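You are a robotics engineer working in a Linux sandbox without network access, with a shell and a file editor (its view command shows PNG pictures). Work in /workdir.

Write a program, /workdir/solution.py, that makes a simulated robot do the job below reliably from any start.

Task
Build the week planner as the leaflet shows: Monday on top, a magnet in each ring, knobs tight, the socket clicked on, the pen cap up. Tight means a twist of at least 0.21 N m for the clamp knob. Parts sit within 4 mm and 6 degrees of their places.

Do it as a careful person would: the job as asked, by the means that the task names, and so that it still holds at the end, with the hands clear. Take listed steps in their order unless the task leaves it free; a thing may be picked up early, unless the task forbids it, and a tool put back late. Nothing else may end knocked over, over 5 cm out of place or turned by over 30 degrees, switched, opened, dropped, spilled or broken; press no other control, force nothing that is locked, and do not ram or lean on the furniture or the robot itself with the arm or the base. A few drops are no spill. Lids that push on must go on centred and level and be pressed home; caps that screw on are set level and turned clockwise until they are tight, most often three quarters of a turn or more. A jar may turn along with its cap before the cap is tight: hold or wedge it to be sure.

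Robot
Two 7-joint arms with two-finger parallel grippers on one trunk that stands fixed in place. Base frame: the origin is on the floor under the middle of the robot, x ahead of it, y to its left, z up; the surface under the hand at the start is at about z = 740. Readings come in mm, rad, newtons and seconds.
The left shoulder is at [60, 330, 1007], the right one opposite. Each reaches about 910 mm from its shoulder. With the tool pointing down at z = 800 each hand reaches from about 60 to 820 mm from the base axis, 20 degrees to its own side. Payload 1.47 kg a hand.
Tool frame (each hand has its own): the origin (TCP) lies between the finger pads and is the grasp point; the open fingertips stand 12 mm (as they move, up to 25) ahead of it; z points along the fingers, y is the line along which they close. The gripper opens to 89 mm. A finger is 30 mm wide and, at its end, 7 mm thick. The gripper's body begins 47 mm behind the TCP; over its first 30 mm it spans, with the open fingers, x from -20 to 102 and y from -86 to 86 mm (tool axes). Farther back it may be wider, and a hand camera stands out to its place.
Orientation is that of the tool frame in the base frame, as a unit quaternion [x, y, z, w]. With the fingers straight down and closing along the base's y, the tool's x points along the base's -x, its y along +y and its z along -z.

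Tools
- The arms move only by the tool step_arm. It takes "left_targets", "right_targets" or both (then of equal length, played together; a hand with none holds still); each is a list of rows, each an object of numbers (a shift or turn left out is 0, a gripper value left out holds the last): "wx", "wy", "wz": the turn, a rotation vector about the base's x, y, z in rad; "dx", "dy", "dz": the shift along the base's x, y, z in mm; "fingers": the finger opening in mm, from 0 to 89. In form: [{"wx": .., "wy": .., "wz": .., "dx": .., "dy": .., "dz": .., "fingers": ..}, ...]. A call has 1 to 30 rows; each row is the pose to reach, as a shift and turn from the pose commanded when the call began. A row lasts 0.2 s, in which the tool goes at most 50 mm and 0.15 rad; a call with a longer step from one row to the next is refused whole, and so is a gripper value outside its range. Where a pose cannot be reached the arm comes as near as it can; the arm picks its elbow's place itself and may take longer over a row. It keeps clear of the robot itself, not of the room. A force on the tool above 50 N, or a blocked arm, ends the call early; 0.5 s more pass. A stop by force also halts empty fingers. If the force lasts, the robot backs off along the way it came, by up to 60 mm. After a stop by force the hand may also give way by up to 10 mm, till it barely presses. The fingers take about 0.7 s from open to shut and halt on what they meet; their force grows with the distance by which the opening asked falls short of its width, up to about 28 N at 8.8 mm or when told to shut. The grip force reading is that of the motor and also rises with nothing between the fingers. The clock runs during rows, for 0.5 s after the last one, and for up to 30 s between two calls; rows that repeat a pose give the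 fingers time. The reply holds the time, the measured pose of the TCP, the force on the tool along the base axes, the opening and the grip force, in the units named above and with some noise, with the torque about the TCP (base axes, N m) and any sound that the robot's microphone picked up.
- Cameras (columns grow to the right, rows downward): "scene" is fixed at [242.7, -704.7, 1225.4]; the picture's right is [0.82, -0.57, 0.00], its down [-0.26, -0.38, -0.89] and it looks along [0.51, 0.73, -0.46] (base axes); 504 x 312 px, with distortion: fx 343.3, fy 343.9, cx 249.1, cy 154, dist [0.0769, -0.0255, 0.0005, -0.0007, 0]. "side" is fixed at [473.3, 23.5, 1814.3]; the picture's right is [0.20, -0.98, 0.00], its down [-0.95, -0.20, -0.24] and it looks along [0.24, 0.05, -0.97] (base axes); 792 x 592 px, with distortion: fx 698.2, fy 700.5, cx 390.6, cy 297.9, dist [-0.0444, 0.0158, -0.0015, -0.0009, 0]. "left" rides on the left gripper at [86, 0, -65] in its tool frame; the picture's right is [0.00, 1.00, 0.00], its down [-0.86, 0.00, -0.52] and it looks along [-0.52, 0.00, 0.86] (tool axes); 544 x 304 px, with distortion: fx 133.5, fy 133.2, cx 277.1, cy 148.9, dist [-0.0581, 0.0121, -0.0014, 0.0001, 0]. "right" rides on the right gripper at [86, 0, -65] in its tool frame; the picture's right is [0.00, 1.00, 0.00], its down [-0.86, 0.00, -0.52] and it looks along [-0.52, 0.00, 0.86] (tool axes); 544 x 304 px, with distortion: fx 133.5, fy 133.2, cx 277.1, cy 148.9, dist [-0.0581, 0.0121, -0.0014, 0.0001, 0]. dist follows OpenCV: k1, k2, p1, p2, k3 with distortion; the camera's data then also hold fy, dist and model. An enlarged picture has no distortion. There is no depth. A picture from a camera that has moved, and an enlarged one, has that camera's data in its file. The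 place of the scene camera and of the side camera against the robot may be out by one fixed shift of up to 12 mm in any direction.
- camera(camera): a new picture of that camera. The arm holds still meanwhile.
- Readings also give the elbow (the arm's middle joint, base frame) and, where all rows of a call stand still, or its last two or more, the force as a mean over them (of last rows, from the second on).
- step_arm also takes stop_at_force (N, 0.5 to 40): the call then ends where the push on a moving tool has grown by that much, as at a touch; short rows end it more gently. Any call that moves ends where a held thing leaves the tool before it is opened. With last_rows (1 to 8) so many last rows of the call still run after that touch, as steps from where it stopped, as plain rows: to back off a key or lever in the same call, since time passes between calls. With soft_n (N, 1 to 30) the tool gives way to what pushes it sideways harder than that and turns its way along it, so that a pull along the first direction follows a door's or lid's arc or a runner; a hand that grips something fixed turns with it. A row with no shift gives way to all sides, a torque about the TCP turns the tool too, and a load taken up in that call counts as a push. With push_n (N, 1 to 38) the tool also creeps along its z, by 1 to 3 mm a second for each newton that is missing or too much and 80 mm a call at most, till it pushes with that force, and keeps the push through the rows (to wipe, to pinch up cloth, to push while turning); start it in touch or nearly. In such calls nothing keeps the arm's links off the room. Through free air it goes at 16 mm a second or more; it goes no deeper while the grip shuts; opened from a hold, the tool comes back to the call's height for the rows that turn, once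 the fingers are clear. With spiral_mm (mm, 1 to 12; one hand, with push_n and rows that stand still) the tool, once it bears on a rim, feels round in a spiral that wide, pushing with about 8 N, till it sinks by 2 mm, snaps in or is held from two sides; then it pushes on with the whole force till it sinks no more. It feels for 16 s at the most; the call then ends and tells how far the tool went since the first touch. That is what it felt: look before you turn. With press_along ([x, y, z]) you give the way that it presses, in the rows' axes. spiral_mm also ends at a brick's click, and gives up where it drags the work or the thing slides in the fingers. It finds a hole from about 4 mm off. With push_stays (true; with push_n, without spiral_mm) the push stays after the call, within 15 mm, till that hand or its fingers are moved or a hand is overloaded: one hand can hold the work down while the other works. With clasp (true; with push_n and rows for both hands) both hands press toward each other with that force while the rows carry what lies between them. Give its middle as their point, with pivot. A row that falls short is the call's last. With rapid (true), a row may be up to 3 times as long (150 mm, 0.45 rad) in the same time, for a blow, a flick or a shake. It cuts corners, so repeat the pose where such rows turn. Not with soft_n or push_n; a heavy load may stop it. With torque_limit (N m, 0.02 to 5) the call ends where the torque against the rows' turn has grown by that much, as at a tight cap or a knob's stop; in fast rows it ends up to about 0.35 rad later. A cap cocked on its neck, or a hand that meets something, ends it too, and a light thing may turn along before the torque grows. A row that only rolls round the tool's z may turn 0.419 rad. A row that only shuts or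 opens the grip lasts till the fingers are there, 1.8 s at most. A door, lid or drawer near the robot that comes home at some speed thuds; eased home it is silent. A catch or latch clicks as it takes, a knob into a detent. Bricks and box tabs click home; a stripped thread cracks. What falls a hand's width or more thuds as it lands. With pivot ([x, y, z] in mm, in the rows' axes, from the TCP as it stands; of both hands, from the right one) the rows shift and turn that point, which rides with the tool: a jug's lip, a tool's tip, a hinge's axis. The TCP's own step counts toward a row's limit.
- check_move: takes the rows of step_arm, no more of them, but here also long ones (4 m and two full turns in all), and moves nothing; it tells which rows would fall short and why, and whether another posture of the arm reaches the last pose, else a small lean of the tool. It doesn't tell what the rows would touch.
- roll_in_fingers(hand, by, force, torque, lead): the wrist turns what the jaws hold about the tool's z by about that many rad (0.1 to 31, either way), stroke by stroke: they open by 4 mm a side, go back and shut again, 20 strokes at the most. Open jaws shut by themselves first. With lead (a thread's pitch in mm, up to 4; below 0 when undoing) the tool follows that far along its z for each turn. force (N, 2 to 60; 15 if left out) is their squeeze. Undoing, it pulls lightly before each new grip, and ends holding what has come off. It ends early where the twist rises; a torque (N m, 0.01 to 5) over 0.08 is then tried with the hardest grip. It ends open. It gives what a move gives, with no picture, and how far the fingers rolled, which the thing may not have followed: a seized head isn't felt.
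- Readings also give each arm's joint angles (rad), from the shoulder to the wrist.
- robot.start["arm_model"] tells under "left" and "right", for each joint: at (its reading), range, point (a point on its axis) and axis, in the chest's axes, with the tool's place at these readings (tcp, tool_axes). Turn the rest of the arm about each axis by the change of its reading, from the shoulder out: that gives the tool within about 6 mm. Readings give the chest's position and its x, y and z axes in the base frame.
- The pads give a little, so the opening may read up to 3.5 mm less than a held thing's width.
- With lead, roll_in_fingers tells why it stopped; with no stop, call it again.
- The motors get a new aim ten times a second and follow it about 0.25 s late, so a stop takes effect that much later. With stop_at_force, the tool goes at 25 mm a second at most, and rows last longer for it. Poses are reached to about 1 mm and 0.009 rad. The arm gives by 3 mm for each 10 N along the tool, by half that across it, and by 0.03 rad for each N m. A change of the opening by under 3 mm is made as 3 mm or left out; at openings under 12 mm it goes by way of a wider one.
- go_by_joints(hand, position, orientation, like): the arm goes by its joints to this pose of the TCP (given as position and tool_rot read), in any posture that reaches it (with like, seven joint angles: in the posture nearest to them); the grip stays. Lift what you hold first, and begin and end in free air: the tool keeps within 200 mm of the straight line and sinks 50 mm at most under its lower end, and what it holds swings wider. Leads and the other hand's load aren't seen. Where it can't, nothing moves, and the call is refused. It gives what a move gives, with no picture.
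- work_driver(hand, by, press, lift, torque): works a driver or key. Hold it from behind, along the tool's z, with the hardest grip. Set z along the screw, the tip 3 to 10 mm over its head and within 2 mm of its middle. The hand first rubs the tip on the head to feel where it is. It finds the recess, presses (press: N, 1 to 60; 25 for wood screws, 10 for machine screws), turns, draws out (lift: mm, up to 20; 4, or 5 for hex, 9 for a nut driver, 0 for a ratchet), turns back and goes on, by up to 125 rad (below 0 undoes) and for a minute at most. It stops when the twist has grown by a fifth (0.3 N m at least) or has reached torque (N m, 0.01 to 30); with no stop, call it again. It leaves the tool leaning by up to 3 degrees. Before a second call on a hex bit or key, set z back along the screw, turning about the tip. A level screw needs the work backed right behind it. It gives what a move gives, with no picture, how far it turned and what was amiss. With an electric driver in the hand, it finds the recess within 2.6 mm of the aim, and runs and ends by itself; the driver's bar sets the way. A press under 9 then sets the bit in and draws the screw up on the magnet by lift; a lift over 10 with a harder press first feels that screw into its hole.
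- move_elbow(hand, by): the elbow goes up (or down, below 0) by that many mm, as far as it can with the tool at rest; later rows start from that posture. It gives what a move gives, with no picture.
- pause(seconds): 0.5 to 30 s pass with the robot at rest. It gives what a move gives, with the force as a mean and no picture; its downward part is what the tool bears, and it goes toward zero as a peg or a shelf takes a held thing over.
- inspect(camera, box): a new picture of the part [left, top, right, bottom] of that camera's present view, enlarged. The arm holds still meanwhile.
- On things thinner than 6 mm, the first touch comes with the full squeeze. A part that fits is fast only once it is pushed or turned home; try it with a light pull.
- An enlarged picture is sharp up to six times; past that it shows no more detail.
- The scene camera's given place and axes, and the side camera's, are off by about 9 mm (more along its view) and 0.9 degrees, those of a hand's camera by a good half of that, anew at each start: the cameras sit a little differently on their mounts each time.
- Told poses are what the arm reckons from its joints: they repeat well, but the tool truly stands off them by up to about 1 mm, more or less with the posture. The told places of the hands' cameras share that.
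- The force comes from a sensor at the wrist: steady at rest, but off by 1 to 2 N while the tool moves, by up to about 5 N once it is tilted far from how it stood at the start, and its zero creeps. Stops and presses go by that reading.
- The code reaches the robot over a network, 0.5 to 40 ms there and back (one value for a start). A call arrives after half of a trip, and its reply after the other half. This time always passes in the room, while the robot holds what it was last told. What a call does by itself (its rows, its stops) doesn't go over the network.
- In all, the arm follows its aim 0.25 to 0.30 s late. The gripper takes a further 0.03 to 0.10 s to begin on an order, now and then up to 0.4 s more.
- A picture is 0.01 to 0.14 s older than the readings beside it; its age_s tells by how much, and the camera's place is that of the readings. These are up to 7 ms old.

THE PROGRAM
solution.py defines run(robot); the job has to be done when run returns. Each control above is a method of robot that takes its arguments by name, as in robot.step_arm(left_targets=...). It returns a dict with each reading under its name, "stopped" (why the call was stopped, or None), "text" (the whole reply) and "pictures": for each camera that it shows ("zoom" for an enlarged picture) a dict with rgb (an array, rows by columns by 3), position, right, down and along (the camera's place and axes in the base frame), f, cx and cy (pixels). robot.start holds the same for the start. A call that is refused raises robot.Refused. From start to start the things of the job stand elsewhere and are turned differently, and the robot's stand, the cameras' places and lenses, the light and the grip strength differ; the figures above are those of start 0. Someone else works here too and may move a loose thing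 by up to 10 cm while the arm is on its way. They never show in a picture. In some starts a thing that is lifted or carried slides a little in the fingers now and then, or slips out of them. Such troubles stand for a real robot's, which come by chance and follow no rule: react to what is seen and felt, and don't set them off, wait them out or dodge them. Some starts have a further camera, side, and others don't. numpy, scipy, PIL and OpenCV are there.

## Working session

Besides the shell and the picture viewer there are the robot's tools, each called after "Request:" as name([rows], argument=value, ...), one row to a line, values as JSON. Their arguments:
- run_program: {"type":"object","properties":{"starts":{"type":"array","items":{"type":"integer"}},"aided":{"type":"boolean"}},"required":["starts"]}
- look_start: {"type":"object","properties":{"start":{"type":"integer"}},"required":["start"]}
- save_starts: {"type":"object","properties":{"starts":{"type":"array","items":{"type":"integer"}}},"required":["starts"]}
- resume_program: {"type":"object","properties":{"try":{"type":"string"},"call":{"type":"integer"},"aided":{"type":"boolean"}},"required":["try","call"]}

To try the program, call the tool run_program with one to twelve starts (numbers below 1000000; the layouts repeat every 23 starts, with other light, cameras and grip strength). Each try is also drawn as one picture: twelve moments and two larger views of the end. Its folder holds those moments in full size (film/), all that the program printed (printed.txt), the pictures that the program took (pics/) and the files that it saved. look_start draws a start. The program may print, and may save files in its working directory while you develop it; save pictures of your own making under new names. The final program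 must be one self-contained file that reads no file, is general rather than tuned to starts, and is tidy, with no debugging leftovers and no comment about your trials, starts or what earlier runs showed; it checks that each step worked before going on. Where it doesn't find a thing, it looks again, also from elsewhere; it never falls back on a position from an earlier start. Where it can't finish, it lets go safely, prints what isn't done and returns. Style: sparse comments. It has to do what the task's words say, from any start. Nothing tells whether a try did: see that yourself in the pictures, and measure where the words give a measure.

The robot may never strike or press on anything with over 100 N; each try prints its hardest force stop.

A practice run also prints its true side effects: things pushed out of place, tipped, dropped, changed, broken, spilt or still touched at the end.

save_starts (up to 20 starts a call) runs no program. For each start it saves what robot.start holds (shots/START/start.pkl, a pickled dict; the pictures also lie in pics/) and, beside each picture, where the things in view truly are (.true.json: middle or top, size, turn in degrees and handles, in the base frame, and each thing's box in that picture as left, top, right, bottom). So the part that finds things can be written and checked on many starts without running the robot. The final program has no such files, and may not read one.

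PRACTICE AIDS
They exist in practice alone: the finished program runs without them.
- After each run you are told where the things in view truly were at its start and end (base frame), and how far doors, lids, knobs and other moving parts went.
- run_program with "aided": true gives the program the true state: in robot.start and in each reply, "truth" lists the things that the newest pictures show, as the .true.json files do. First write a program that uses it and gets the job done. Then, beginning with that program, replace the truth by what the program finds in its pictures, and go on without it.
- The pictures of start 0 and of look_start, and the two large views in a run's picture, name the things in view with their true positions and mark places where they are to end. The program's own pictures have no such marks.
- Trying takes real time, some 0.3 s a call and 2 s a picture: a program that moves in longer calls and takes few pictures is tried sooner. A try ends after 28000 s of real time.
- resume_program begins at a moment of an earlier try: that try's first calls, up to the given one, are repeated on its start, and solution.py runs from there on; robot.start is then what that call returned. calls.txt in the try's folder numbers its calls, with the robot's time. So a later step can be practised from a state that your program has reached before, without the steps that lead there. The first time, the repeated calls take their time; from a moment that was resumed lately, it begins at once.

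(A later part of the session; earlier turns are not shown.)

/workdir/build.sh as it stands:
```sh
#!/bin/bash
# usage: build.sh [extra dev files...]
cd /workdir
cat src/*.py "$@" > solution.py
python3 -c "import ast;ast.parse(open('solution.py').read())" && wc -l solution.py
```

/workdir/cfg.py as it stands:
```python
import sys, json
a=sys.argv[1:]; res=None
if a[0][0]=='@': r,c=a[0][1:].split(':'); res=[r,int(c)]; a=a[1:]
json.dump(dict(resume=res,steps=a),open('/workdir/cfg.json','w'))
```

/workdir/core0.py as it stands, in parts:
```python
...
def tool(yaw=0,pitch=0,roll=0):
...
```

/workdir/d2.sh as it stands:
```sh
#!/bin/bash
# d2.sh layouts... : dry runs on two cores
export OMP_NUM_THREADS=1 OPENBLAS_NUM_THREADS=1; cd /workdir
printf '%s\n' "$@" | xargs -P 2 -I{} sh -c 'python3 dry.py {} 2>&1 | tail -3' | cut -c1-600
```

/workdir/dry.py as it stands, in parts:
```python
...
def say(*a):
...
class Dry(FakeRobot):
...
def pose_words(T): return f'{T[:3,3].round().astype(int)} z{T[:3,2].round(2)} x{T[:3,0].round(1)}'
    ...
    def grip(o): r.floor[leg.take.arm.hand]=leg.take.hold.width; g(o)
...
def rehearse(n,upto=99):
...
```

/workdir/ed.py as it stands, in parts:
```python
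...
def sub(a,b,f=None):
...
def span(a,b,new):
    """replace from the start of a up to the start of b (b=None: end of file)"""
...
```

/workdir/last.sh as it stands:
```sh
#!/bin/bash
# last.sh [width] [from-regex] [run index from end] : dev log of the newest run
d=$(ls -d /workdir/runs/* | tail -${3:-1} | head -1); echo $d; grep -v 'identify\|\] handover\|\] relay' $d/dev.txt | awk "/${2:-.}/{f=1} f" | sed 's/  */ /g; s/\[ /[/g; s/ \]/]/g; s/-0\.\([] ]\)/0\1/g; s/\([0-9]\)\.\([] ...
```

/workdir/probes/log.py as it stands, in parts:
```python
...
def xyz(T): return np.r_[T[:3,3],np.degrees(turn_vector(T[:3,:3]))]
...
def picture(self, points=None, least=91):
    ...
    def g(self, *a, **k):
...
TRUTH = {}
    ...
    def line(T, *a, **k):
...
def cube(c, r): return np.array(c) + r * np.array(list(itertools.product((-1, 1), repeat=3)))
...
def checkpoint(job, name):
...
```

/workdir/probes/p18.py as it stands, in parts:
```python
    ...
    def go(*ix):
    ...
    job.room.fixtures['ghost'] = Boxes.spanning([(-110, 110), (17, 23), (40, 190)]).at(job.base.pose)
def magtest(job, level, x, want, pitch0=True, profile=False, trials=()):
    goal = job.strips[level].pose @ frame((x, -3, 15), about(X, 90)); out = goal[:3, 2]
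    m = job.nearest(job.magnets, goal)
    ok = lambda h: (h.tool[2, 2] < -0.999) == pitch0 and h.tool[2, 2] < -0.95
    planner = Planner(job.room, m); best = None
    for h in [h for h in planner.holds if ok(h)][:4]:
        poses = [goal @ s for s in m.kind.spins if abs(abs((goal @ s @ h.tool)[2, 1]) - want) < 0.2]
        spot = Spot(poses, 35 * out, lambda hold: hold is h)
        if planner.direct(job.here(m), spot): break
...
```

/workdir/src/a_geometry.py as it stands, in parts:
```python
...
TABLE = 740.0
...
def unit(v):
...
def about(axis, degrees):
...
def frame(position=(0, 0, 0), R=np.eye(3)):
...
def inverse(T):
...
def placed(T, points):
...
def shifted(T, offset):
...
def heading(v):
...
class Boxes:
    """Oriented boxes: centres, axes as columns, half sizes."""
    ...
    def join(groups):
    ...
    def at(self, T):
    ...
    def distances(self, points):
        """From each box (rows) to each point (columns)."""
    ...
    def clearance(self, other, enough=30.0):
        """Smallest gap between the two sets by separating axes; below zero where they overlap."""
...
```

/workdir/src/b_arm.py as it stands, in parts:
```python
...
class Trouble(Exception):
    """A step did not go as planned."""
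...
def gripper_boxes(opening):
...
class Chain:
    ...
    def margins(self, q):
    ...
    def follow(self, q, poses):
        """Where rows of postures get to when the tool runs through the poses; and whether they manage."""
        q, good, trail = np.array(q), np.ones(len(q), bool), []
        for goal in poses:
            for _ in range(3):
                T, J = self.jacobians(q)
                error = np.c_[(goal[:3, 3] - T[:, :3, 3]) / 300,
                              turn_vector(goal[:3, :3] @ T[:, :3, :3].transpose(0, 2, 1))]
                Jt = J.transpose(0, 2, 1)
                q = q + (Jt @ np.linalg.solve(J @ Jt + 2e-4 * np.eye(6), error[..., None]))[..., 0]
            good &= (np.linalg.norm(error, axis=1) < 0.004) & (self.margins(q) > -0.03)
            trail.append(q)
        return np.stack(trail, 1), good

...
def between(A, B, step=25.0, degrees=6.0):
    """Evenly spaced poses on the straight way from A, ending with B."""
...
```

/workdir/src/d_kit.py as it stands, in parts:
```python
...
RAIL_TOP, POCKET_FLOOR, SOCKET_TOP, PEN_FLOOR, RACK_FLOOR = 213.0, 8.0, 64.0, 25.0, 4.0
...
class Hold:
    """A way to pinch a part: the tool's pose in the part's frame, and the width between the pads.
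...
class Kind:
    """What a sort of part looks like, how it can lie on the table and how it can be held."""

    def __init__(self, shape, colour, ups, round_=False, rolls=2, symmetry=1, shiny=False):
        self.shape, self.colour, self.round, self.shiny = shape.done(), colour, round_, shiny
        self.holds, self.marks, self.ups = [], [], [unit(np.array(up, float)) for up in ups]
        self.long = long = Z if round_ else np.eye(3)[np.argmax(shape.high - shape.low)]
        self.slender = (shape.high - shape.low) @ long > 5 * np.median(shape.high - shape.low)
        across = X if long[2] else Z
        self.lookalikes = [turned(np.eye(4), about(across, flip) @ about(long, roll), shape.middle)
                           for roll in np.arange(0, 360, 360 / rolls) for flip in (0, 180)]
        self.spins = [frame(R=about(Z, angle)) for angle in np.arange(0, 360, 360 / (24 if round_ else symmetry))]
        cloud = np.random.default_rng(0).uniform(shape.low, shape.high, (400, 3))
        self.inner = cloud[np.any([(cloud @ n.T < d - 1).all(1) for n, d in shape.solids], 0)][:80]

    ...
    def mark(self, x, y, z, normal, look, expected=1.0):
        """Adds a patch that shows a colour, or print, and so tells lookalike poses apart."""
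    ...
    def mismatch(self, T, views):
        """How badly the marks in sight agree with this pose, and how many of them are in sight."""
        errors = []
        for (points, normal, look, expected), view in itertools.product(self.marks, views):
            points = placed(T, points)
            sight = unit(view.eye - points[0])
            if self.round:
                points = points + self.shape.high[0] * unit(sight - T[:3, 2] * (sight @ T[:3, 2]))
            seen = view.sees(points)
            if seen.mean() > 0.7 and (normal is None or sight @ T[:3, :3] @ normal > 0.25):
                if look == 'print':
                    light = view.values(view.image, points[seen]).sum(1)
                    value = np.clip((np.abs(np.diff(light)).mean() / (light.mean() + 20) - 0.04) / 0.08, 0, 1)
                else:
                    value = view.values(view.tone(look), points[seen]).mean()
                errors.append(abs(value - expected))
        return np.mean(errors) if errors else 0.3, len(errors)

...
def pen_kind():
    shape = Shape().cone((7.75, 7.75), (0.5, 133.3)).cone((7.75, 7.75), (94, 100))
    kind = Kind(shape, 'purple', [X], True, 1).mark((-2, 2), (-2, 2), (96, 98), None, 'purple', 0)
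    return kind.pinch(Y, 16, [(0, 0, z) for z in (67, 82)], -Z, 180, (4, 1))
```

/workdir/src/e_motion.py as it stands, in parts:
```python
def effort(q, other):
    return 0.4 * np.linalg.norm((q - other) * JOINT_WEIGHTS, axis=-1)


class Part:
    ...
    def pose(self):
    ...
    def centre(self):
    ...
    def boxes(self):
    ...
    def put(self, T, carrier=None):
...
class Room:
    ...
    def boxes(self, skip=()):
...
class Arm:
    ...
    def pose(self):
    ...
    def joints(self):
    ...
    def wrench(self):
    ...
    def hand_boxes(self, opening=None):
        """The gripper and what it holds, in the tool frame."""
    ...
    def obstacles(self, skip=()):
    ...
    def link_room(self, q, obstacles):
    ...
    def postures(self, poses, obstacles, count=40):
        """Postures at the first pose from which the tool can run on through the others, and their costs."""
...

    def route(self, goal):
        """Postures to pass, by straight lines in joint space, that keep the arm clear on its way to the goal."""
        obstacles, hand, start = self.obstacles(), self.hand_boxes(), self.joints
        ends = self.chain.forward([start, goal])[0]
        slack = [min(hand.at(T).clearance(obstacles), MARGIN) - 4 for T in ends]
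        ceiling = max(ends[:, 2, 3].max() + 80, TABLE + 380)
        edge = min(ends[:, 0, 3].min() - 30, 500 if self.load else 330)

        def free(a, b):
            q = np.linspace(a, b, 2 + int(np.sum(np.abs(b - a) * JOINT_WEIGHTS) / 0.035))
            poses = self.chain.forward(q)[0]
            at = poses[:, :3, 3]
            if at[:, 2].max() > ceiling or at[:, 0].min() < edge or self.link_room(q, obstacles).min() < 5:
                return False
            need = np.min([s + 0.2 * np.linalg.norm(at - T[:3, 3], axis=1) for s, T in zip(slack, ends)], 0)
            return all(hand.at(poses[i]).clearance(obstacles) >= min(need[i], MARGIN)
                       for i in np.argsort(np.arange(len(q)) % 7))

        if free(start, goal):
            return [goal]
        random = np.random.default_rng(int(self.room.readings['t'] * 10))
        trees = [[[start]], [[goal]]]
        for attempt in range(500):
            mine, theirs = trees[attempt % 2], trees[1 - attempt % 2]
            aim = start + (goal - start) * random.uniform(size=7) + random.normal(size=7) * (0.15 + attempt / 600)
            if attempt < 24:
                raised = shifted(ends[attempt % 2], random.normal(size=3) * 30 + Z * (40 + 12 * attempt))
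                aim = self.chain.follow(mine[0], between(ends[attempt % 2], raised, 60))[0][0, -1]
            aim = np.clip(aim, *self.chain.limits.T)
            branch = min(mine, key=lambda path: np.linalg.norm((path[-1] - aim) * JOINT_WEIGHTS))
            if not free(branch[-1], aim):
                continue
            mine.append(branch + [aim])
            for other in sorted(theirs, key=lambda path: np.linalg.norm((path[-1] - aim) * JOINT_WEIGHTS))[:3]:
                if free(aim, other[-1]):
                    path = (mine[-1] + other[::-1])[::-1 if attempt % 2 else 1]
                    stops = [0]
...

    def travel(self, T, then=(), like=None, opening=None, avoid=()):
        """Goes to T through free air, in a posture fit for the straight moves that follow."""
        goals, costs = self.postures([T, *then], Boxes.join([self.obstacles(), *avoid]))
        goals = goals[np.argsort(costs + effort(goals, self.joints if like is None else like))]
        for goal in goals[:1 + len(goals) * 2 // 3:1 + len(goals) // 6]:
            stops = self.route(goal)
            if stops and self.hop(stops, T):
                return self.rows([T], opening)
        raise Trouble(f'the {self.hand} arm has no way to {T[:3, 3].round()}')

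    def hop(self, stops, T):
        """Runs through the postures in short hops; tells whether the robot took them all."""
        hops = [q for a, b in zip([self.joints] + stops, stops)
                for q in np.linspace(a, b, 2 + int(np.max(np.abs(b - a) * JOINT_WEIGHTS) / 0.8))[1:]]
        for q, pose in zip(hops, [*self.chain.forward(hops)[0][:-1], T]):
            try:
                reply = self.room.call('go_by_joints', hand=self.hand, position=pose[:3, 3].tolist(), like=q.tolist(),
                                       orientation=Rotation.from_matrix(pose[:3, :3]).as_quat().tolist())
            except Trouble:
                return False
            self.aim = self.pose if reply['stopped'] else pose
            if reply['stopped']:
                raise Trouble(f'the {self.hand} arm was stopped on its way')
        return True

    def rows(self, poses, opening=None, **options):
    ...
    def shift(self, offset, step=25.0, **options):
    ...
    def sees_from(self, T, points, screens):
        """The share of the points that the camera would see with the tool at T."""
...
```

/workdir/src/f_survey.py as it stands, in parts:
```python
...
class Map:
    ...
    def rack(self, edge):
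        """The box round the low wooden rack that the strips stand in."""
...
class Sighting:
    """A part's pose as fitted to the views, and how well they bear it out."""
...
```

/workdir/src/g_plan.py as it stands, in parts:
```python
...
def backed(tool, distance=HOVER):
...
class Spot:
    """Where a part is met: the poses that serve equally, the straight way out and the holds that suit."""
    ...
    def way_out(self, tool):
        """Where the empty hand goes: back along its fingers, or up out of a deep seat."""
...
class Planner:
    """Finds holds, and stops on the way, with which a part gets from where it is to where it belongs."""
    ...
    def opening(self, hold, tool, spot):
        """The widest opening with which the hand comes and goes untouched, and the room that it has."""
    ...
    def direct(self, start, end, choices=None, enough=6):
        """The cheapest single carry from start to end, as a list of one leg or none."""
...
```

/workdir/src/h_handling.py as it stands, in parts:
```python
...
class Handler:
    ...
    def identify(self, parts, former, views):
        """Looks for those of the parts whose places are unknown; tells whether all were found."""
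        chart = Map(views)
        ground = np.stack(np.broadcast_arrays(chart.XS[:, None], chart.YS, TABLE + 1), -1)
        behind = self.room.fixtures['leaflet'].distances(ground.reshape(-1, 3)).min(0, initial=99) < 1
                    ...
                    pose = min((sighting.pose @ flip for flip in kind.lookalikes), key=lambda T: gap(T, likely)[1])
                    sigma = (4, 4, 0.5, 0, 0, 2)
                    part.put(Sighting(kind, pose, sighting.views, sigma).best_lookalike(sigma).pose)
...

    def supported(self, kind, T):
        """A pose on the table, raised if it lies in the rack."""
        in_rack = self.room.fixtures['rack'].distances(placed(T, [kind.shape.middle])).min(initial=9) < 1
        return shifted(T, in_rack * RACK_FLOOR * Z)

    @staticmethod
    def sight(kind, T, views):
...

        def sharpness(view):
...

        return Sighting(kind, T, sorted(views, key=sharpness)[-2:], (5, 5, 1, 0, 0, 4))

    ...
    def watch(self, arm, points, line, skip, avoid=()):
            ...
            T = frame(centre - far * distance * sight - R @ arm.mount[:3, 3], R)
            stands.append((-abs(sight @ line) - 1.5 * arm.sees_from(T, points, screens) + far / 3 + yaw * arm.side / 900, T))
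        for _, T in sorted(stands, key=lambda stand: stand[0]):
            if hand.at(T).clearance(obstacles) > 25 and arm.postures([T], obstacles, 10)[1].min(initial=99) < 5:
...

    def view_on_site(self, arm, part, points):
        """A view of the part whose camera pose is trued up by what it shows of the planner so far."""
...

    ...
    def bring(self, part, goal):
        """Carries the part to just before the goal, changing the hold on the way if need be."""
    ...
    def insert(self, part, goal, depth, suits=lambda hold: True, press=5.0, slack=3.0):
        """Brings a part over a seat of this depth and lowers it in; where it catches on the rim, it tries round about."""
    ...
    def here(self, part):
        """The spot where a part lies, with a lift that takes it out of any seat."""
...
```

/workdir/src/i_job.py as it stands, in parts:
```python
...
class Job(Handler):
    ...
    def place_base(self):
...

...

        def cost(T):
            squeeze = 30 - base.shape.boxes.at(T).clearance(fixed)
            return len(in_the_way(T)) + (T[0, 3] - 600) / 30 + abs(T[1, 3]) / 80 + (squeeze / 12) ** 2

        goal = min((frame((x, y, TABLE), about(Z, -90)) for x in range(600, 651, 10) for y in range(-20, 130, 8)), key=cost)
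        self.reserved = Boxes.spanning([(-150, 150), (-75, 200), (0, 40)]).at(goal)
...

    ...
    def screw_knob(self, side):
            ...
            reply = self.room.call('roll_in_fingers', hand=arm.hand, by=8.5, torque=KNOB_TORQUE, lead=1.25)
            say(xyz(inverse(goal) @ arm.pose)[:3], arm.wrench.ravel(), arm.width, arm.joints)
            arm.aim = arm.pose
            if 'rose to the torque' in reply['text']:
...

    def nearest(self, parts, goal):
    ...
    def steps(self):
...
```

```bash
cd /workdir && cat >> dry_hooks.py <<'EOF'
def live(job, v):
    if isinstance(v, tuple) and len(v) == 2 and isinstance(v[0], str) and v[0][0] == '@':
        return job.room.parts[v[1]] if v[0] == '@part' else getattr(job.room, v[1]) if v[0] == '@arm' else Hold(**v[1]) if v[0] == '@hold' else Boxes(**v[1])
    if isinstance(v, dict): return {k: live(job, x) for k, x in v.items()}
    if isinstance(v, list): return [live(job, x) for x in v]
    return v
def load(run, call):
    _, st, readings, states = pickle.load(open(glob.glob(f'/workdir/runs/{run}*/ck_{call}.pkl')[0], 'rb'))
    robot = Dry(0); robot.start = st; job = Job(robot); robot.room = job.room; robot.notes = []; robot.takes = 0; robot.step = ''
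    job.room.readings.update(readings)
    for o, d in zip([job, job.room, *job.room.arms, *job.room.parts], states): vars(o).update(live(job, d))
    return job
def fixt(job):
    for k in ('rack', 'leaflet'):
        b = job.room.fixtures[k]; print(k, b.centres[0].round(), b.halves[0].round(), round(heading(b.axes[0][:, 0])))
EOF
cat > tmp/t.py <<'EOF'
import sys; sys.path.insert(0,'/workdir')
from dry import *
job=load('030',361); fixt(job)
s=job.strips[1]; print(xyz(s.pose)); P=Planner(job.room,s); spot=job.here(s); print(spot.lift)
for h in P.holds[:6]:
    T=s.pose@h.tool; print(h.tool[:3,3].round(),P.opening(h,T,spot),[len(a.postures([T,shifted(T,spot.lift),spot.way_out(T)],P.obstacles,10)[1]) for a in job.room.arms], gripper_boxes(20).at(T).clearance(P.obstacles))
job=load('029',1092); fixt(job); s=job.pen; print(xyz(s.pose)); P=Planner(job.room,s); spot=job.here(s); print(spot.lift,[ (p.name,round(p.boxes.clearance(s.boxes,99))) for p in job.room.parts if p.boxes.clearance(s.boxes,99)<60])
EOF
python3 tmp/t.py
```

```text
rack [680. 355. 748.] [78. 85.  8.] 90
leaflet [1113.  132.  780.] [153. 218.  40.] -14
[ 544.54  330.92  769.87 -124.71 -129.8     0.  ]
[ 0.  0. 45.]
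[ 0.  0. 40.] (None, 0) [0, 0] -36.19306996086701
[ 0.  0. 40.] (None, 0) [0, 0] -36.19306996086701
[-15.   0.  40.] (None, 0) [0, 0] -36.19306991247518
[15.  0. 40.] (None, 0) [0, 0] -36.193070009258946
[-15.   0.  40.] (None, 0) [0, 0] -36.19306991247518
[15.  0. 40.] (None, 0) [0, 0] -36.193070009258946
rack [671. 355. 748.] [78. 78.  8.] 90
leaflet [1049.  -80.  780.] [153. 219.  40.] -8
[826.74 386.51 746.63  69.85 -68.92  69.85]
[ 0.  0. 45.] [('pen', -15)]
```

```bash
cd /workdir && cat > tmp/t.py <<'EOF'
import sys; sys.path.insert(0,'/workdir')
from dry import *
import dry
def dbg(n,upto,show=True):
    job=rehearse(n,upto); name,step,*a=list(job.steps())[upto]; dry.VERB=True
    _t=Arm.travel
    def travel(s,T,then=(),like=None,opening=None,avoid=()):
        try: return _t(s,T,then,like,opening,avoid)
        except Trouble:
            ob=Boxes.join([s.obstacles(),*avoid]); g,c=s.postures([T,*then],ob); print('  fail',pose_words(T),'postures',len(g),len(s.postures([T],ob)[1]),len(s.chain.postures(T)),'clear',round(s.hand_boxes().at(T).clearance(ob),1),'from',pose_words(s.pose),s.joints.round(1),g[np.argsort(c)[:2]].round(1), 'link',s.link_room(s.joints,s.obstacles()).round()); raise
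    Arm.travel=travel
    try: step(*a)
    except Trouble as e: print(e)
    Arm.travel=_t; dry.VERB=False
    return job
for a in sys.argv[1:]: dbg(*map(int,a.split(':')))
EOF
export OMP_NUM_THREADS=1; (python3 tmp/t.py 9:6 12:16 > tmp/d1.txt 2>&1 & python3 tmp/t.py 0:18 9:14 > tmp/d2.txt 2>&1; wait); cat tmp/d1.txt tmp/d2.txt | sed 's/  */ /g'; python3 show.py 030_start9 2 600 8 9
```

```text
 TAKE Wednesday strip left c8.6 h[45. 0. 45.] o26 [772 324 785] z[ 0. 0. -1.] x[0. 1. 0.] -> [620 -9 885] z[ 0. 0. -1.] x[-0. 1. 0.]
 fail [772 324 845] z[ 0. 0. -1.] x[0. 1. 0.] postures 0 0 0 clear 30.0 from [620 66 998] z[ 0. -0. -1.] x[ 0. -1. 0.] [ 0.3 0.5 0.2 1.2 -0.1 1.4 -1.1] [] link [80.]
the left arm has no way to [772. 324. 845.]
 TAKE magnet right c3.2 h[ 3. 0. 33.] o36 [ 604 -279 773] z[ 0.25 -0.07 -0.97] x[ 0.9 -0.2 0.3] -> [584 78 827] z[ 0.97 0.18 -0.18] x[-0.3 0.7 -0.7]
 fail [549 78 827] z[ 0.97 0.18 -0.18] x[-0.3 0.7 -0.7] postures 7 7 234 clear 10.9 from [ 604 -279 818] z[ 0.25 -0.07 -0.97] x[ 0.9 -0.2 0.3] [-1. 0.9 1.3 2.1 -1.3 1. 1.2] [[ 0.1 0.8 0.8 2.1 -2.6 1.4 0.1]
 [-0. 1. 1. 2.1 -2.7 1.5 -0. ]] link [135.]
the right arm has no way to [549. 78. 827.]
 TAKE eraser right c7.9 h[-19. 0. 34.] o53 [ 895 -331 774] z[ 0.59 -0.39 -0.71] x[ 0.6 -0.4 0.7] -> [ 547 -199 774] z[ 0. 0.71 -0.71] x[0. 0.7 0.7]
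 TAKE eraser right c3.6 h[ 0. -4. 31.] o89 [ 551 -180 771] z[-0.26 0. -0.97] x[ 1. -0. -0.3] -> [585 96 779] z[ 0.26 0. -0.97] x[-1. -0. -0.3]
 fail [463 -11 787] z[ 0.75 0.63 -0.19] x[0.1 0.1 1. ] postures 4 4 48 clear 26.9 from [ 430 520 1010] z[ 0.34 0. -0.94] x[0.9 0. 0.3] [-0.5 -0.4 -0. 2.4 0.2 0.8 -0.7] [[ 0.5 1.1 0.9 1.7 -1.8 2.1 2.7]
 [-2.6 -1.1 -2.3 1.7 -1.8 2.1 2.7]] link [99.]
the left arm has no way to [463. -11. 787.]
 TAKE magnet right c3.0 h[ 0. 0. 33.] o36 [ 567 -240 773] z[ 0. 0. -1.] x[0.5 0.9 0. ] -> [584 36 885] z[ 1. 0. -0.] x[ 0. -1. 0.3]
 fail [549 36 885] z[ 1. 0. -0.] x[ 0. -1. 0.3] postures 8 8 184 clear 19.8 from [ 567 -240 818] z[ 0. 0. -1.] x[0.5 0.9 0. ] [-0.2 0.4 0.4 2. -0.2 0.8 -0.7] [[ 0.2 0.7 0.8 2.2 -2.4 1.7 -2.5]
 [-0. 0.9 1. 2.2 -2.6 1.8 -2.6]] link [99.]
the right arm has no way to [549. 36. 885.]
```

View /workdir/tmp/m.png

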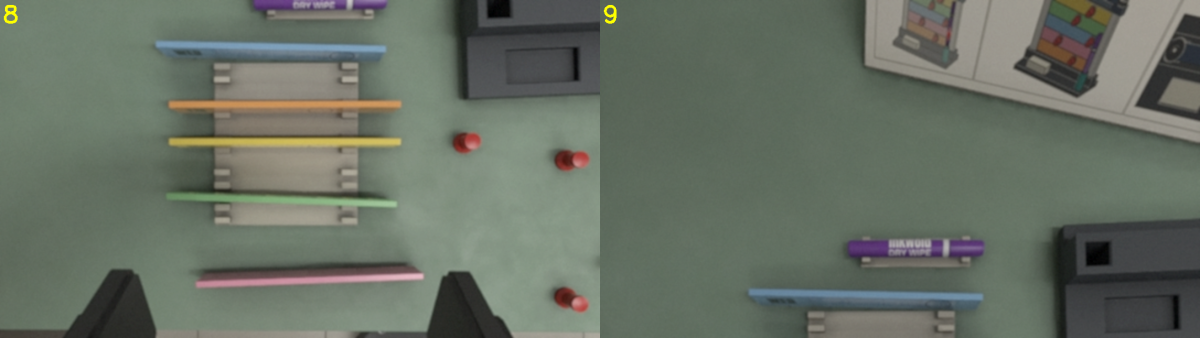

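```bash
cd /workdir
cat > tmp/e3.py <<'EOF'
import sys; sys.path.insert(0,'/workdir')
from ed import *
sub("sight @ T[:3, :3] @ normal > 0.25)", "sight @ T[:3, :3] @ normal > 0.45)")
sub("(self.margins(q) > -0.03)", "(self.margins(q) > 0.005)")
sub("return 0.4 * np.linalg.norm((q - other)", "return 0.7 * np.linalg.norm((q - other)")
sub("for x in range(600, 651, 10) for y", "for x in range(616, 641, 8) for y")
sub("(T[0, 3] - 600) / 30 +", "abs(T[0, 3] - 624) / 30 +")
sub("    def route(self, goal):", "    def route(self, goal, edge):")
sub("        edge = min(ends[:, 0, 3].min() - 30, 500 if self.load else 330)\n", "        edge = min(ends[:, 0, 3].min() - 30, edge)\n")
sub("""            if attempt < 24:
                raised = shifted(ends[attempt % 2], random.normal(size=3) * 30 + Z * (40 + 12 * attempt))
                aim = self.chain.follow(mine[0], between(ends[attempt % 2], raised, 60))[0][0, -1]
""", """            if attempt < 60:
                end, across = ends[attempt % 2], (ends[1 - attempt % 2] - ends[attempt % 2])[:3, 3]
                offset = random.normal(size=3) * 30 + Z * (40 + 12 * (attempt % 20))
                offset += attempt // 20 * random.uniform(0, 0.6) * across
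                aim = self.chain.follow(mine[0], between(end, shifted(end, offset), 60))[0][0, -1]
""")
sub("for attempt in range(500):", "for attempt in range(400):")
span("    def travel(self, T,", "    def hop(", '''    def travel(self, T, *arguments, **options):
        if not self.reach(T, *arguments, **options):
            raise Trouble(f'the {self.hand} arm has no way to {T[:3, 3].round()}')

    def reach(self, T, then=(), like=None, opening=None, avoid=()):
        """Goes to T through free air, in a posture fit for the straight moves that follow; tells whether it could.

        What the hand holds stays over the table if there is any such way.
        """
        goals, costs = self.postures([T, *then], Boxes.join([self.obstacles(), *avoid]))
        goals = goals[np.argsort(costs + effort(goals, self.joints if like is None else like))]
        for edge, goal in itertools.product((500, 380) if self.load else (300,), goals[::1 + len(goals) // 4]):
            stops = self.route(goal, edge)
            if stops and self.hop(stops, T):
                self.rows([T], opening)
                return True
        return False

''')
span("        for _, T in sorted(stands, key", "    def view_on_site", '''        fit = (T for _, T in sorted(stands, key=lambda stand: stand[0])
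               if hand.at(T).clearance(obstacles) > 25 and arm.postures([T], obstacles, 10)[1].min(initial=99) < 5)
        if not any(arm.reach(T, opening=89, avoid=avoid) for T in itertools.islice(fit, 6)):
            raise Trouble(f'the {arm.hand} hand has nowhere to watch from')

''')
sub("stands.append((-abs(sight @ line) - 1.5 * arm.sees_from(T, points, screens) + far / 3 + yaw * arm.side / 900, T))",
    "cost = far / 3 + yaw * arm.side / 900 + max(TABLE + 120 - T[2, 3], 0) / 150\n            stands.append((cost - abs(sight @ line) - 1.5 * arm.sees_from(T, points, screens), T))")
sub("""        in_rack = self.room.fixtures['rack'].distances(placed(T, [kind.shape.middle])).min(initial=9) < 1
        return shifted(T, in_rack * RACK_FLOOR * Z)
""", """        in_rack = self.room.fixtures['rack'].distances(placed(T, [kind.shape.middle])).min(initial=9) < 1
        return shifted(T, max(in_rack * RACK_FLOOR, kind.cradle) * Z)
""")
sub("        self.holds, self.marks, self.ups = [], [], [unit(np.array(up, float)) for up in ups]\n",
    "        self.holds, self.marks, self.ups, self.cradle = [], [], [unit(np.array(up, float)) for up in ups], cradle\n")
sub("symmetry=1, shiny=False):", "symmetry=1, shiny=False, cradle=0.0):")
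sub("kind = Kind(shape, 'purple', [X], True, 1).mark(", "kind = Kind(shape, 'purple', [X], True, 1, cradle=3.0).mark(")
sub('"""A pose on the table, raised if it lies in the rack."""', '"""A pose on the table, raised if the part lies in the rack or in its cradle."""')
sub("return Sighting(kind, T, sorted(views, key=sharpness)[-2:], (5, 5, 1, 0, 0, 4))", "return Sighting(kind, T, sorted(views, key=sharpness)[-2:], (5, 5, 0.5, 0, 0, 4))")
sub("sigma = (4, 4, 0.5, 0, 0, 2)", "sigma = (4, 4, 0.3, 0, 0, 2)")
sub("            say(xyz(inverse(goal) @ arm.pose)[:3], arm.wrench.ravel(), arm.width, arm.joints)\n", "")
EOF
python3 tmp/e3.py; grep -h "found" runs/029*/dev.txt | head -1 | cut -c1-420; grep -h "see pen" runs/02*/dev.txt | head -5 | cut -c1-150; ./build.sh probes/log.py probes/p18.py; (./d2.sh $(seq 0 22) > tmp/dry.txt 2>&1 &)
```

```text
[32] found 8 13 8.9 base [704  21 762]; head [ 646 -279  751]; post [ 690 -228  752]; post [ 691 -155  752]; Frid [775 368 755]; Thur [576 313 758]; Wedn [753 356 755]; Tues [644 355 759]; Mond [680 355 759]; pen [828 320 747]; sock [ 718 -333  764]; magn [528 147 751]; magn [536  33 750]; magn [544  -5 753]; magn [522 -87 751]; magn [525 100 752]; eras [ 888 -358  751]; knob [ 560 -368  746]; knob [ 699 -396  746]
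[552]   see pen [127] q 0.41 n 199 mm 0.00 d [-1.17  1.78  0.97] [0.07 0.   0.1 ]
[556]   see pen [128] q 0.36 n 168 mm 0.00 d [0.09 0.64 0.51] [ 0.05 -0.04  0.16]
[558]   see pen [129] q 0.44 n 169 mm 0.00 d [-0.02  0.03  0.02] [ 0.02  0.   -0.03]
[558]   see pen [129] q 0.45 n 169 mm 0.00 d [-0.07 -0.08  0.13] [-0.03  0.01 -0.03]
[563]   see pen [130] q 0.44 n 170 mm 0.00 d [-0.17  0.14 -0.03] [ 0.1   0.09 -0.01]
2071 solution.py
```

Request:
run_program(starts=[4], aided=true)

```text
start 4: the program ran to its end; ended at 532 s after 486 calls; force stops 0; side effects: none; picture: runs/031_start4/film.png
truly, at the start (base frame, mm): planner base middle [733.0, 80.0, 760.0], turned -95.0 degrees; grooved post middle [625.0, -131.0, 751.0], turned -104.0 degrees; grooved post middle [671.0, -219.0, 751.0], turned -84.0 degrees; head rail middle [726.0, -279.0, 750.0], turned -2.0 degrees; day strip middle [716.0, 355.0, 759.0], turned -90.0 degrees; pin magnet middle [525.0, 154.0, 751.0], turned -60.0 degrees; day strip middle [538.0, 365.0, 755.0], turned -98.0 degrees; pin magnet middle [603.0, 189.0, 751.0], turned -99.0 degrees; day strip middle [771.0, 364.0, 755.0], turned -88.0 degrees; pin magnet middle [600.0, 6.0, 751.0], turned -52.0 degrees; day strip middle [629.0, 351.0, 759.0], turned -88.0 degrees; pin magnet middle [516.0, -43.0, 751.0], turned -99.0 degrees; day strip middle [680.0, 355.0, 759.0], turned -90.0 degrees; pin magnet middle [599.0, -50.0, 751.0], turned -113.0 degrees; planner pen middle [825.0, 320.0, 751.0], turned -180.0 degrees; mini eraser middle [897.0, -353.0, 753.0], turned -17.0 degrees
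truly, at the end (base frame, mm): planner base middle [638.0, 61.0, 760.0], turned -89.0 degrees; grooved post middle [660.0, -54.0, 856.0], turned 91.0 degrees; grooved post middle [656.0, 176.0, 856.0], turned -89.0 degrees; head rail middle [726.0, -279.0, 750.0], turned -2.0 degrees; day strip middle [658.0, 61.0, 795.0], turned -89.0 degrees; pin magnet middle [525.0, 154.0, 751.0], turned -60.0 degrees; day strip middle [658.0, 62.0, 825.0], turned -89.0 degrees; pin magnet middle [609.0, 130.0, 758.0], turned 96.0 degrees; day strip middle [771.0, 364.0, 755.0], turned -88.0 degrees; pin magnet middle [523.0, -220.0, 752.0], turned -82.0 degrees; day strip middle [629.0, 351.0, 759.0], turned -88.0 degrees; pin magnet middle [642.0, -4.0, 814.0], turned -75.0 degrees; day strip middle [680.0, 355.0, 759.0], turned -90.0 degrees; pin magnet middle [523.0, -160.0, 752.0], turned -143.0 degrees; planner pen middle [825.0, 320.0, 751.0], turned -180.0 degrees; mini eraser middle [897.0, -353.0, 753.0], turned -17.0 degrees
```

```bash
cd /workdir && ./last.sh 160 | grep 'TROUBLE'; ./last.sh 420 'CONFIRM Thursday' | grep -v ' see \| site \|held' | head -40; cat tmp/dry.txt
```

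```text
[78] TROUBLE the magnet is not between the fingers
[470] TROUBLE there is no way to bring the magnet to its place
/workdir/runs/031_start4
[369] CONFIRM Thursday strip true[1 -0.3 -0.4] y-90 t0 base true[1.1 -0.3 -0.5] y-90 t0
[369] TAKE magnet left c4.6 h[0 0 33] o36 [546 112 774] z[0 0 -1] x[-1 -0.3 0] -> [623 130 825] z[1 0 0] x[0 0 1]
[408] IN 4.5:-0.1 4.5:-0.0 4.5:0.1 3.7:-0.3 3.1:-0.1 2.4:-0.1 2.5:-0.1 1.0:-0.8 1.0:-1.2 0.7:-0.4 0.1:0.2 -0.2:0.0 -0.2:0.0 -0.9:1.8 -0.9:1.6 -1.0:3.5
[431] OUT -1.0:3.4 -1.0:2.1 -1.0:2.3 -0.9:0.7 -0.9:0.5 -0.1:-0.0 0.4:-0.4 0.8:-1.1 0.8:-1.6 1.1:-1.9 1.3:-3.8 1.3:-3.7 1.5:-5.2 1.5:-5.2 1.6:-5.7 1.6:-5.8 2.4:-6.3 2.5:-6.4 3.9:-6.3 3.9:-6.4 3.9:-6.3 4.2:-6.5 8.7:-0.2
[440] REL 1.2 [36] 3.1:2.6 [0 1 14] [0 -69 34] [-0.2 0.2 -0.1]
[442] TAKE magnet left c3.8 h[0 0 33] o36 [516 -41 774] z[0 0 -1] x[-1 -0.3 0] -> [624 -10 825] z[1 0 0] x[0 0.9 -0.5]
[468] REL 1.2 [36] 1.3:1.2 [0 1 11] [-6 -12 4] [0 0.1 0.2]
[470] TROUBLE there is no way to bring the magnet to its place
[470] CRASH try: exec(line, dict(globals(), job=job, N=N, go=go)) | File "<string>", line 1, in <module> | File "solution.py", line 2047, in magtest | b = job.bring(m, spot); arm = b.arm; tool = b.pose @ inverse(m.offset) | File "solution.py", line 1531, in bring | raise Trouble(f'there is no way to bring the {part.name} to its place') | <run_path>.Trouble: there is no way to bring the magnet to its place | 
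[486] found 76 81 0.4 
0 [624.  36.] 1:4 2:2 11:2 18:2 539 37s
1 [632.  20.] 2:2 4:3 11:2 18:2 20:FAIL(the left arm has no way to [ 430.  520. 1010.]) 482 43s
2 [624.  20.] 1:4 2:2 6:2 11:2 18:2 542 44s
3 [624.  52.] 1:5 2:2 6:FAIL(the Wednesday strip is out of reach) 11:2 18:2 527 44s
4 [624.  60.] 1:4 2:2 6:2 11:2 18:2 561 36s
5 [640.  28.] 1:2 2:2 11:2 18:2 485 30s
6 [632.  20.] 1:3 2:2 6:2 11:2 520 41s
7 [624.  20.] 1:3 2:2 6:FAIL(the Wednesday strip is out of reach) 7:2 11:2 18:2 514 45s
8 [632.  28.] 1:3 2:2 11:2 18:2 514 31s
9 [624.  44.] 1:5 2:2 6:2 11:2 18:2 569 42s
10 [624.  12.] 1:4 2:2 11:2 512 33s
11 [640.  60.] 2:2 10:FAIL(there is no way to bring the knob to its place) 11:2 456 29s
12 [624.  44.] 1:5 2:2 5:2 11:2 18:2 566 40s
13 [624.  28.] 1:3 2:2 11:2 497 36s
14 [640.   4.] 1:3 2:2 11:2 18:2 514 36s
15 [624.  36.] 1:2 2:2 11:2 18:2 494 31s
16 [624.  60.] 1:2 2:2 11:2 18:2 497 30s
17 [624.  12.] 1:6 2:2 6:2 11:2 560 36s
18 [640.  52.] 1:2 2:2 10:FAIL(there is no way to bring the knob to its place) 11:2 18:2 481 33s
19 [624.  60.] 1:6 2:2 11:2 18:2 567 41s
20 [640.  36.] 1:3 2:2 6:2 11:2 18:2 19:FAIL(the left arm has no way to [ 430.  520. 1010.]) 20:FAIL(the left arm has no way to [ 430.  520. 1010.]) 486 45s
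21 [624.  36.] 1:4 2:2 3:2 6:2 11:2 18:2 564 38s
22 [640.  68.] 1:3 2:2 10:FAIL(there is no way to bring the knob to its place) 11:2 18:2 497 35s
```

```bash
cd /workdir && python3 - <<'EOF'
s=open('probes/p18.py').read()
s=s[:s.index('def magtest')]+'''
def magtest(job, level, x, want, push, pull, openings, step=0.7):
    goal = job.strips[level].pose @ frame((x, -3, 15), about(X, 90)); out = goal[:3, 2]
    m = job.nearest(job.magnets, goal)
    planner = Planner(job.room, m)
    for h in planner.holds[:30]:
        poses = [goal @ s for s in m.kind.spins if abs(abs((goal @ s @ h.tool)[2, 1]) - want) < 0.1]
        spot = Spot(poses, 35 * out, lambda hold: hold is h)
        if poses and planner.direct(job.here(m), spot): break
    b = job.bring(m, spot); arm = b.arm; tool = b.pose @ inverse(m.offset)
    def true():
        arm.picture(cube(goal[:3, 3], 30)); t = min((t for t in TRUTH['things'] if 'magnet' in t['name']), key=lambda t: np.linalg.norm(t['centre'] - goal[:3, 3]))
        return np.r_[placed(inverse(goal), t['centre']).round(), t['yaw'], t['tilt']].astype(int)
    arm.line(shifted(tool, 5 * out), 5); arm.shift(0 * Z); rest = arm.wrench[0]; rec = []
    def go(h):
        arm.line(shifted(tool, h * out)); f = goal[:3, :3].T @ (arm.wrench[0] - rest)
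        rec.append('%.1f:%.1f' % ((arm.pose - tool)[:3, 3] @ out, f[2]) + ('(%.0f,%.0f)' % tuple(f[:2]) if np.abs(f[:2]).max() > 0.9 else '')); return f[2]
    for h in np.arange(4, -6, -step):
        if go(h) > push: break
    rec.append('|')
    if pull:
        for h in np.arange(h + step, 5, step):
            if go(h) < -pull: break
    say('PROFILE', ' '.join(rec[1:]))
    seq = [true()]
    for o in openings: arm.grip(o); seq.append(true())
    say('REL', push, pull, openings, *seq)
    m.put(b.pose, job.base); arm.grip(36); arm.line(backed(arm.aim))
'''
open('probes/p18.py','w').write(s)
EOF
python3 cfg.py @031_start4:369 "magtest(job,1,-80,0,1.2,1.5,[36])" "magtest(job,1,-40,0,1.2,0,[36])" "magtest(job,1,0,0,3,0,[19,36])" "magtest(job,1,40,0,1.2,1.5,[36])" "magtest(job,1,80,1,1.2,0,[19,22,36])"; ./build.sh probes/log.py probes/p18.py
```

```text
2065 solution.py
```

Request:
resume_program(try="031_start4", call=369, aided=true)

```text
start 4: the program ran to its end; ended at 643 s after 205 calls; force stops 0; side effects: none; picture: runs/032_start4/film.png
truly, at the start (base frame, mm): planner base middle [733.0, 80.0, 760.0], turned -95.0 degrees; grooved post middle [625.0, -131.0, 751.0], turned -104.0 degrees; grooved post middle [671.0, -219.0, 751.0], turned -84.0 degrees; head rail middle [726.0, -279.0, 750.0], turned -2.0 degrees; day strip middle [716.0, 355.0, 759.0], turned -90.0 degrees; pin magnet middle [525.0, 154.0, 751.0], turned -60.0 degrees; day strip middle [538.0, 365.0, 755.0], turned -98.0 degrees; pin magnet middle [603.0, 189.0, 751.0], turned -99.0 degrees; day strip middle [771.0, 364.0, 755.0], turned -88.0 degrees; pin magnet middle [600.0, 6.0, 751.0], turned -52.0 degrees; day strip middle [629.0, 351.0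, 759.0], turned -88.0 degrees; pin magnet middle [516.0, -43.0, 751.0], turned -99.0 degrees; day strip middle [680.0, 355.0, 759.0], turned -90.0 degrees; pin magnet middle [599.0, -50.0, 751.0], turned -113.0 degrees; planner pen middle [825.0, 320.0, 751.0], turned -180.0 degrees; mini eraser middle [897.0, -353.0, 753.0], turned -17.0 degrees
truly, at the end (base frame, mm): planner base middle [640.0, 60.0, 760.0], turned -90.0 degrees; grooved post middle [660.0, -55.0, 856.0], turned 90.0 degrees; grooved post middle [661.0, 175.0, 856.0], turned -90.0 degrees; head rail middle [726.0, -279.0, 750.0], turned -2.0 degrees; day strip middle [660.0, 60.0, 795.0], turned -90.0 degrees; pin magnet middle [646.0, 99.0, 823.0], turned 90.0 degrees; day strip middle [660.0, 60.0, 825.0], turned -90.0 degrees; pin magnet middle [646.0, 140.0, 826.0], turned 90.0 degrees; day strip middle [771.0, 364.0, 755.0], turned -88.0 degrees; pin magnet middle [645.0, -19.0, 823.0], turned -89.0 degrees; day strip middle [629.0, 351.0, 759.0], turned -88.0 degrees; pin magnet middle [646.0, 60.0, 823.0], turned 90.0 degrees; day strip middle [680.0, 355.0, 759.0], turned -90.0 degrees; pin magnet middle [597.0, 21.0, 766.0], turned 92.0 degrees; planner pen middle [825.0, 320.0, 751.0], turned -180.0 degrees; mini eraser middle [897.0, -353.0, 753.0], turned -17.0 degrees
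```

```bash
cd /workdir && ./last.sh 330 | grep 'TAKE\|PROFILE\|REL\|TROUBLE\|~' | sed 's/TAKE magnet//; s/o36.*->//'
```

```text
[369]  left c4.6 h[0 0 33]  [623 140 826] z[1 0 0] x[0 0 1]
[409] PROFILE 3.3:0.1 1.9:-0.1 0.6:-0.2 0.6:-1.1 0.6:-0.5 0.0:0.1 -1.0:0.9 -1.0:1.1 -1.1:3.0(-2,1) | -1.1:2.0 -1.0:0.5 -0.9:0.4 -0.1:-0.2 0.3:-0.1 1.0:-1.5
[412] REL 1.2 1.5 [36] [0 1 12 90 90] [0 1 11 90 90]
[414]  left c4.8 h[0 0 33]  [623 100 825] z[1 0 0] x[0 0 1]
[443] PROFILE 2.3:-0.2 2.4:-0.1 1.7:0.3 0.6:0.0 0.6:-0.1 -0.3:0.2 -0.9:1.7 |
[446] REL 1.2 0 [36] [0 1 10 90 90] [0 -2 11 90 92]
[448]  right c4.5 h[0 0 33]  [624 60 825] z[1 0 0] x[0 0 1]
[482] PROFILE 4.2:0.1 3.0:-0.2 2.1:-0.1 2.1:-0.2 0.6:0.2 0.1:0.4 0.1:0.4 -0.4:1.9(-1,0) -0.4:2.8 -0.5:5.1(0,1) |
[487] REL 3 0 [19, 36] [0 0 10 90 90] [0 -2 11 91 92] [0 -2 11 91 92]
[489]  right c4.7 h[0 0 33]  [624 20 825] z[1 0 0] x[0 0 1]
[530] PROFILE 3.6:0.4 2.8:0.3 1.5:-0.4 1.5:-0.2 0.0:0.2 0.1:0.2 -0.9:0.5 -0.8:0.5 -1.6:3.0 | -1.6:2.8 -1.6:1.2 -0.7:0.6 -0.5:0.3 0.7:0.4 1.5:0.2 1.3:0.4 2.7:0.2 3.7:0.3 3.5:0.3
[533] REL 1.2 1.5 [36] [1 1 15 89 89] [-40 -2 11 90 92]
[535]  right c4.5 h[0 0 33]  [624 -20 825] z[1 0 0] x[0 1 0]
[565] PROFILE 3.3:-0.1 3.4:-0.1 2.5:-0.1 0.8:-0.1 1.0:0.0 -0.1:0.0 -0.0:0.1 -0.6:2.0 |
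[572] REL 1.2 0 [19, 22, 36] [0 0 10 -92 90] [-1 -2 11 -94 89] [-1 -2 12 -89 90] [-1 -2 12 -89 90]
```

```bash
cd /workdir && python3 - <<'EOF'
s=open('probes/p18.py').read()
s=s[:s.index('def magtest')]+'''
def magtest(job, level, x, at, want, ops, step=0.7, high=0):
    goal = job.strips[level].pose @ frame((x, -3, 15), about(X, 90)); out = goal[:3, 2]
    m = min(job.magnets, key=lambda m: np.linalg.norm(m.centre[:2] - at))
    planner = Planner(job.room, m)
    for h in planner.holds[:60]:
        poses = [shifted(goal, high * Z) @ s for s in m.kind.spins if abs(abs((goal @ s @ h.tool)[2, 1]) - want) < 0.1]
        spot = Spot(poses, 35 * out, lambda hold: hold is h)
        if poses and planner.direct(job.here(m), spot): break
    b = job.bring(m, spot); arm = b.arm; tool = b.pose @ inverse(m.offset)
    def true():
        arm.picture(cube(goal[:3, 3], 30)); t = min((t for t in TRUTH['things'] if 'magnet' in t['name']), key=lambda t: np.linalg.norm(t['centre'] - goal[:3, 3]))
        return str(np.r_[placed(inverse(goal), t['centre']).round(), t['tilt']].astype(int))
    arm.line(shifted(tool, 4 * out), 5); arm.shift(0 * Z); rest = arm.wrench[0]; rec = []
    def go(d):
        arm.shift(d); f = goal[:3, :3].T @ (arm.wrench[0] - rest)
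        rec.append('%.1f:%.1f' % ((arm.pose - tool)[:3, 3] @ out, f[2]) + ('(%.0f,%.0f)' % tuple(f[:2]) if np.abs(f[:2]).max() > 0.9 else '')); return f[2]
    for op in ops.split():
        k, v = op[0], float(op[1:]); rec.append('|' + op)
        if k == 'p':
            for _ in range(14):
                if go(-step * out) > v: break
        if k == 'u':
            for _ in range(5):
                if go(step * out) < -v: break
        if k == 'o': rec.append(true()); arm.grip(v); rec.append(true())
        if k == 'z': go(v * Z)
        if k == 'x': go(v * goal[:3, 0])
    say('PROFILE', ' '.join(rec))
    m.put(b.pose, job.base); arm.grip(36); arm.line(backed(arm.aim))
'''
open('probes/p18.py','w').write(s)
EOF
python3 cfg.py @031_start4:369 "magtest(job,0,34,(525,154),0,'p1.2 u1.5 p1.2 o36')" "magtest(job,0,-30,(523,-220),0,'p1.2 u1.5 p1.2 o19 o4 u1.5 p0 z-2 z-2 o36',high=4)" "magtest(job,1,-80,(516,-43),1,'p1.2 o19 o4 u1.5 p0 z2 z2 x2 x2 o36')" "magtest(job,0,85,(523,-160),0,'p1.2 u1.5 p3 o19 o4 u1.5 p0 z2 z2 o36')" "magtest(job,1,0,(546,112),0,'p1.2 u1.5 p1.2 o36')"; ./build.sh probes/log.py probes/p18.py
```

```text
2068 solution.py
```

Request:
resume_program(try="031_start4", call=369, aided=true)

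```text
start 4: the program ran to its end; ended at 610 s after 191 calls; force stops 0; side effects: none; picture: runs/033_start4/film.png
truly, at the start (base frame, mm): planner base middle [733.0, 80.0, 760.0], turned -95.0 degrees; grooved post middle [625.0, -131.0, 751.0], turned -104.0 degrees; grooved post middle [671.0, -219.0, 751.0], turned -84.0 degrees; head rail middle [726.0, -279.0, 750.0], turned -2.0 degrees; day strip middle [716.0, 355.0, 759.0], turned -90.0 degrees; pin magnet middle [525.0, 154.0, 751.0], turned -60.0 degrees; day strip middle [538.0, 365.0, 755.0], turned -98.0 degrees; pin magnet middle [603.0, 189.0, 751.0], turned -99.0 degrees; day strip middle [771.0, 364.0, 755.0], turned -88.0 degrees; pin magnet middle [600.0, 6.0, 751.0], turned -52.0 degrees; day strip middle [629.0, 351.0, 759.0], turned -88.0 degrees; pin magnet middle [516.0, -43.0, 751.0], turned -99.0 degrees; day strip middle [680.0, 355.0, 759.0], turned -90.0 degrees; pin magnet middle [599.0, -50.0, 751.0], turned -113.0 degrees; planner pen middle [825.0, 320.0, 751.0], turned -180.0 degrees; mini eraser middle [897.0, -353.0, 753.0], turned -17.0 degrees
truly, at the end (base frame, mm): planner base middle [640.0, 60.0, 760.0], turned -90.0 degrees; grooved post middle [660.0, -54.0, 856.0], turned 90.0 degrees; grooved post middle [659.0, 176.0, 856.0], turned -90.0 degrees; head rail middle [726.0, -279.0, 750.0], turned -2.0 degrees; day strip middle [659.0, 60.0, 795.0], turned -90.0 degrees; pin magnet middle [525.0, 154.0, 751.0], turned -60.0 degrees; day strip middle [660.0, 59.0, 825.0], turned -90.0 degrees; pin magnet middle [645.0, 60.0, 825.0], turned 91.0 degrees; day strip middle [771.0, 364.0, 755.0], turned -88.0 degrees; pin magnet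 middle [645.0, 91.0, 792.0], turned 89.0 degrees; day strip middle [629.0, 351.0, 759.0], turned -88.0 degrees; pin magnet middle [645.0, 137.0, 826.0], turned 93.0 degrees; day strip middle [680.0, 355.0, 759.0], turned -90.0 degrees; pin magnet middle [523.0, -160.0, 752.0], turned -143.0 degrees; planner pen middle [825.0, 320.0, 751.0], turned -180.0 degrees; mini eraser middle [897.0, -353.0, 753.0], turned -17.0 degrees
```

```bash
cd /workdir && ./last.sh 620 | grep 'TAKE\|PROFILE\|REL\|TROUBLE\|~' | sed 's/TAKE magnet//; s/ z\[[^>]*->/ ->/'
```

```text
[369]  left c4.8 h[-17 0 25] o29 [511 147 765] -> [633 26 812] z[0.26 0 -0.97] x[1 0 0.3]
[377] TROUBLE the magnet is not where it was
[377] CRASH self.take(part, leg) | File "solution.py", line 1933, in take | say('TAKE', part.name, leg_words([leg])); _take(self, part, leg); say(' held', leg.take.arm.width, truly(part)) | File "solution.py", line 1474, in take | self.look_at(arm, part) | File "solution.py", line 1382, in look_at | raise Trouble(f'the {part.name} is not where it was') | <run_path>.Trouble: the magnet is not where it was | 
[393]  right c4.2 h[-7 0 32] o29 [521 -214 772] -> [625 90 806] z[0.87 0 -0.5] x[0.5 0 0.9]
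[447] PROFILE |p1.2 3.1:0.1 3.2:0.2 1.7:0.0 1.1:0.1 1.1:-0.2 -0.0:0.8 -0.2:1.7 |u1.5 -0.2:0.7 0.3:0.1 0.7:0.0 2.5:-0.0 2.3:-0.1 |p1.2 2.3:-0.1 1.3:-0.0 0.5:-0.2 0.4:0.4 0.3:0.5 -0.0:2.3 |o19 [0 4 10 89] [0 1 10 90] |o4 [0 1 10 90] [0 1 10 90] |u1.5 -0.6:0.2 -0.6:0.1 -0.3:-1.5 -0.2:-2.7 |p0 -0.2:-2.7 -0.3:-0.8 -0.3:-0.4 -1.0:0.8 |z-2 -1.4:1.5(1,3) |z-2 -0.5:2.9(1,4) |o36 [0 -2 12 90] [0 -3 11 90]
[449]  left c4.2 h[-3 0 33] o36 [513 -39 774] -> [624 137 826] z[0.97 0.25 -0.07] x[0.3 -0.9 0.2]
[498] PROFILE |p1.2 3.1:0.1 3.3:0.2 1.5:-0.6 1.4:-0.3 0.6:0.4 0.6:0.3 -0.4:1.5 |o19 [0 1 10 90] [0 1 11 90] |o4 [0 1 11 90] [0 1 11 90] |u1.5 -0.4:0.3 0.3:0.2 1.2:-1.7 |p0 1.1:-0.1 -0.0:0.3 |z2 0.3:0.1 |z2 -0.0:0.1(0,-1) |x2 0.2:0.3(-1,-1) |x2 -0.0:0.1 |o36 [4 5 12 90] [3 2 12 90]
[500] TROUBLE there is no way to bring the magnet to its place
[515]  left c4.5 h[0 0 33] o36 [546 112 774] -> [624 60 825] z[1 0 0] x[0 0 1]
[558] PROFILE |p1.2 3.6:-0.0 2.2:-0.7 2.1:-0.6 1.4:0.0 1.4:-0.1 0.4:0.9 0.4:1.9 |u1.5 0.4:0.5 0.5:0.3 1.3:-0.6 2.4:-1.1 2.4:-2.0 |p1.2 2.4:-0.6 1.4:0.0 1.5:-0.1 0.5:0.6 0.5:2.0 |o36 [0 1 11 90] [0 0 12 92]
```

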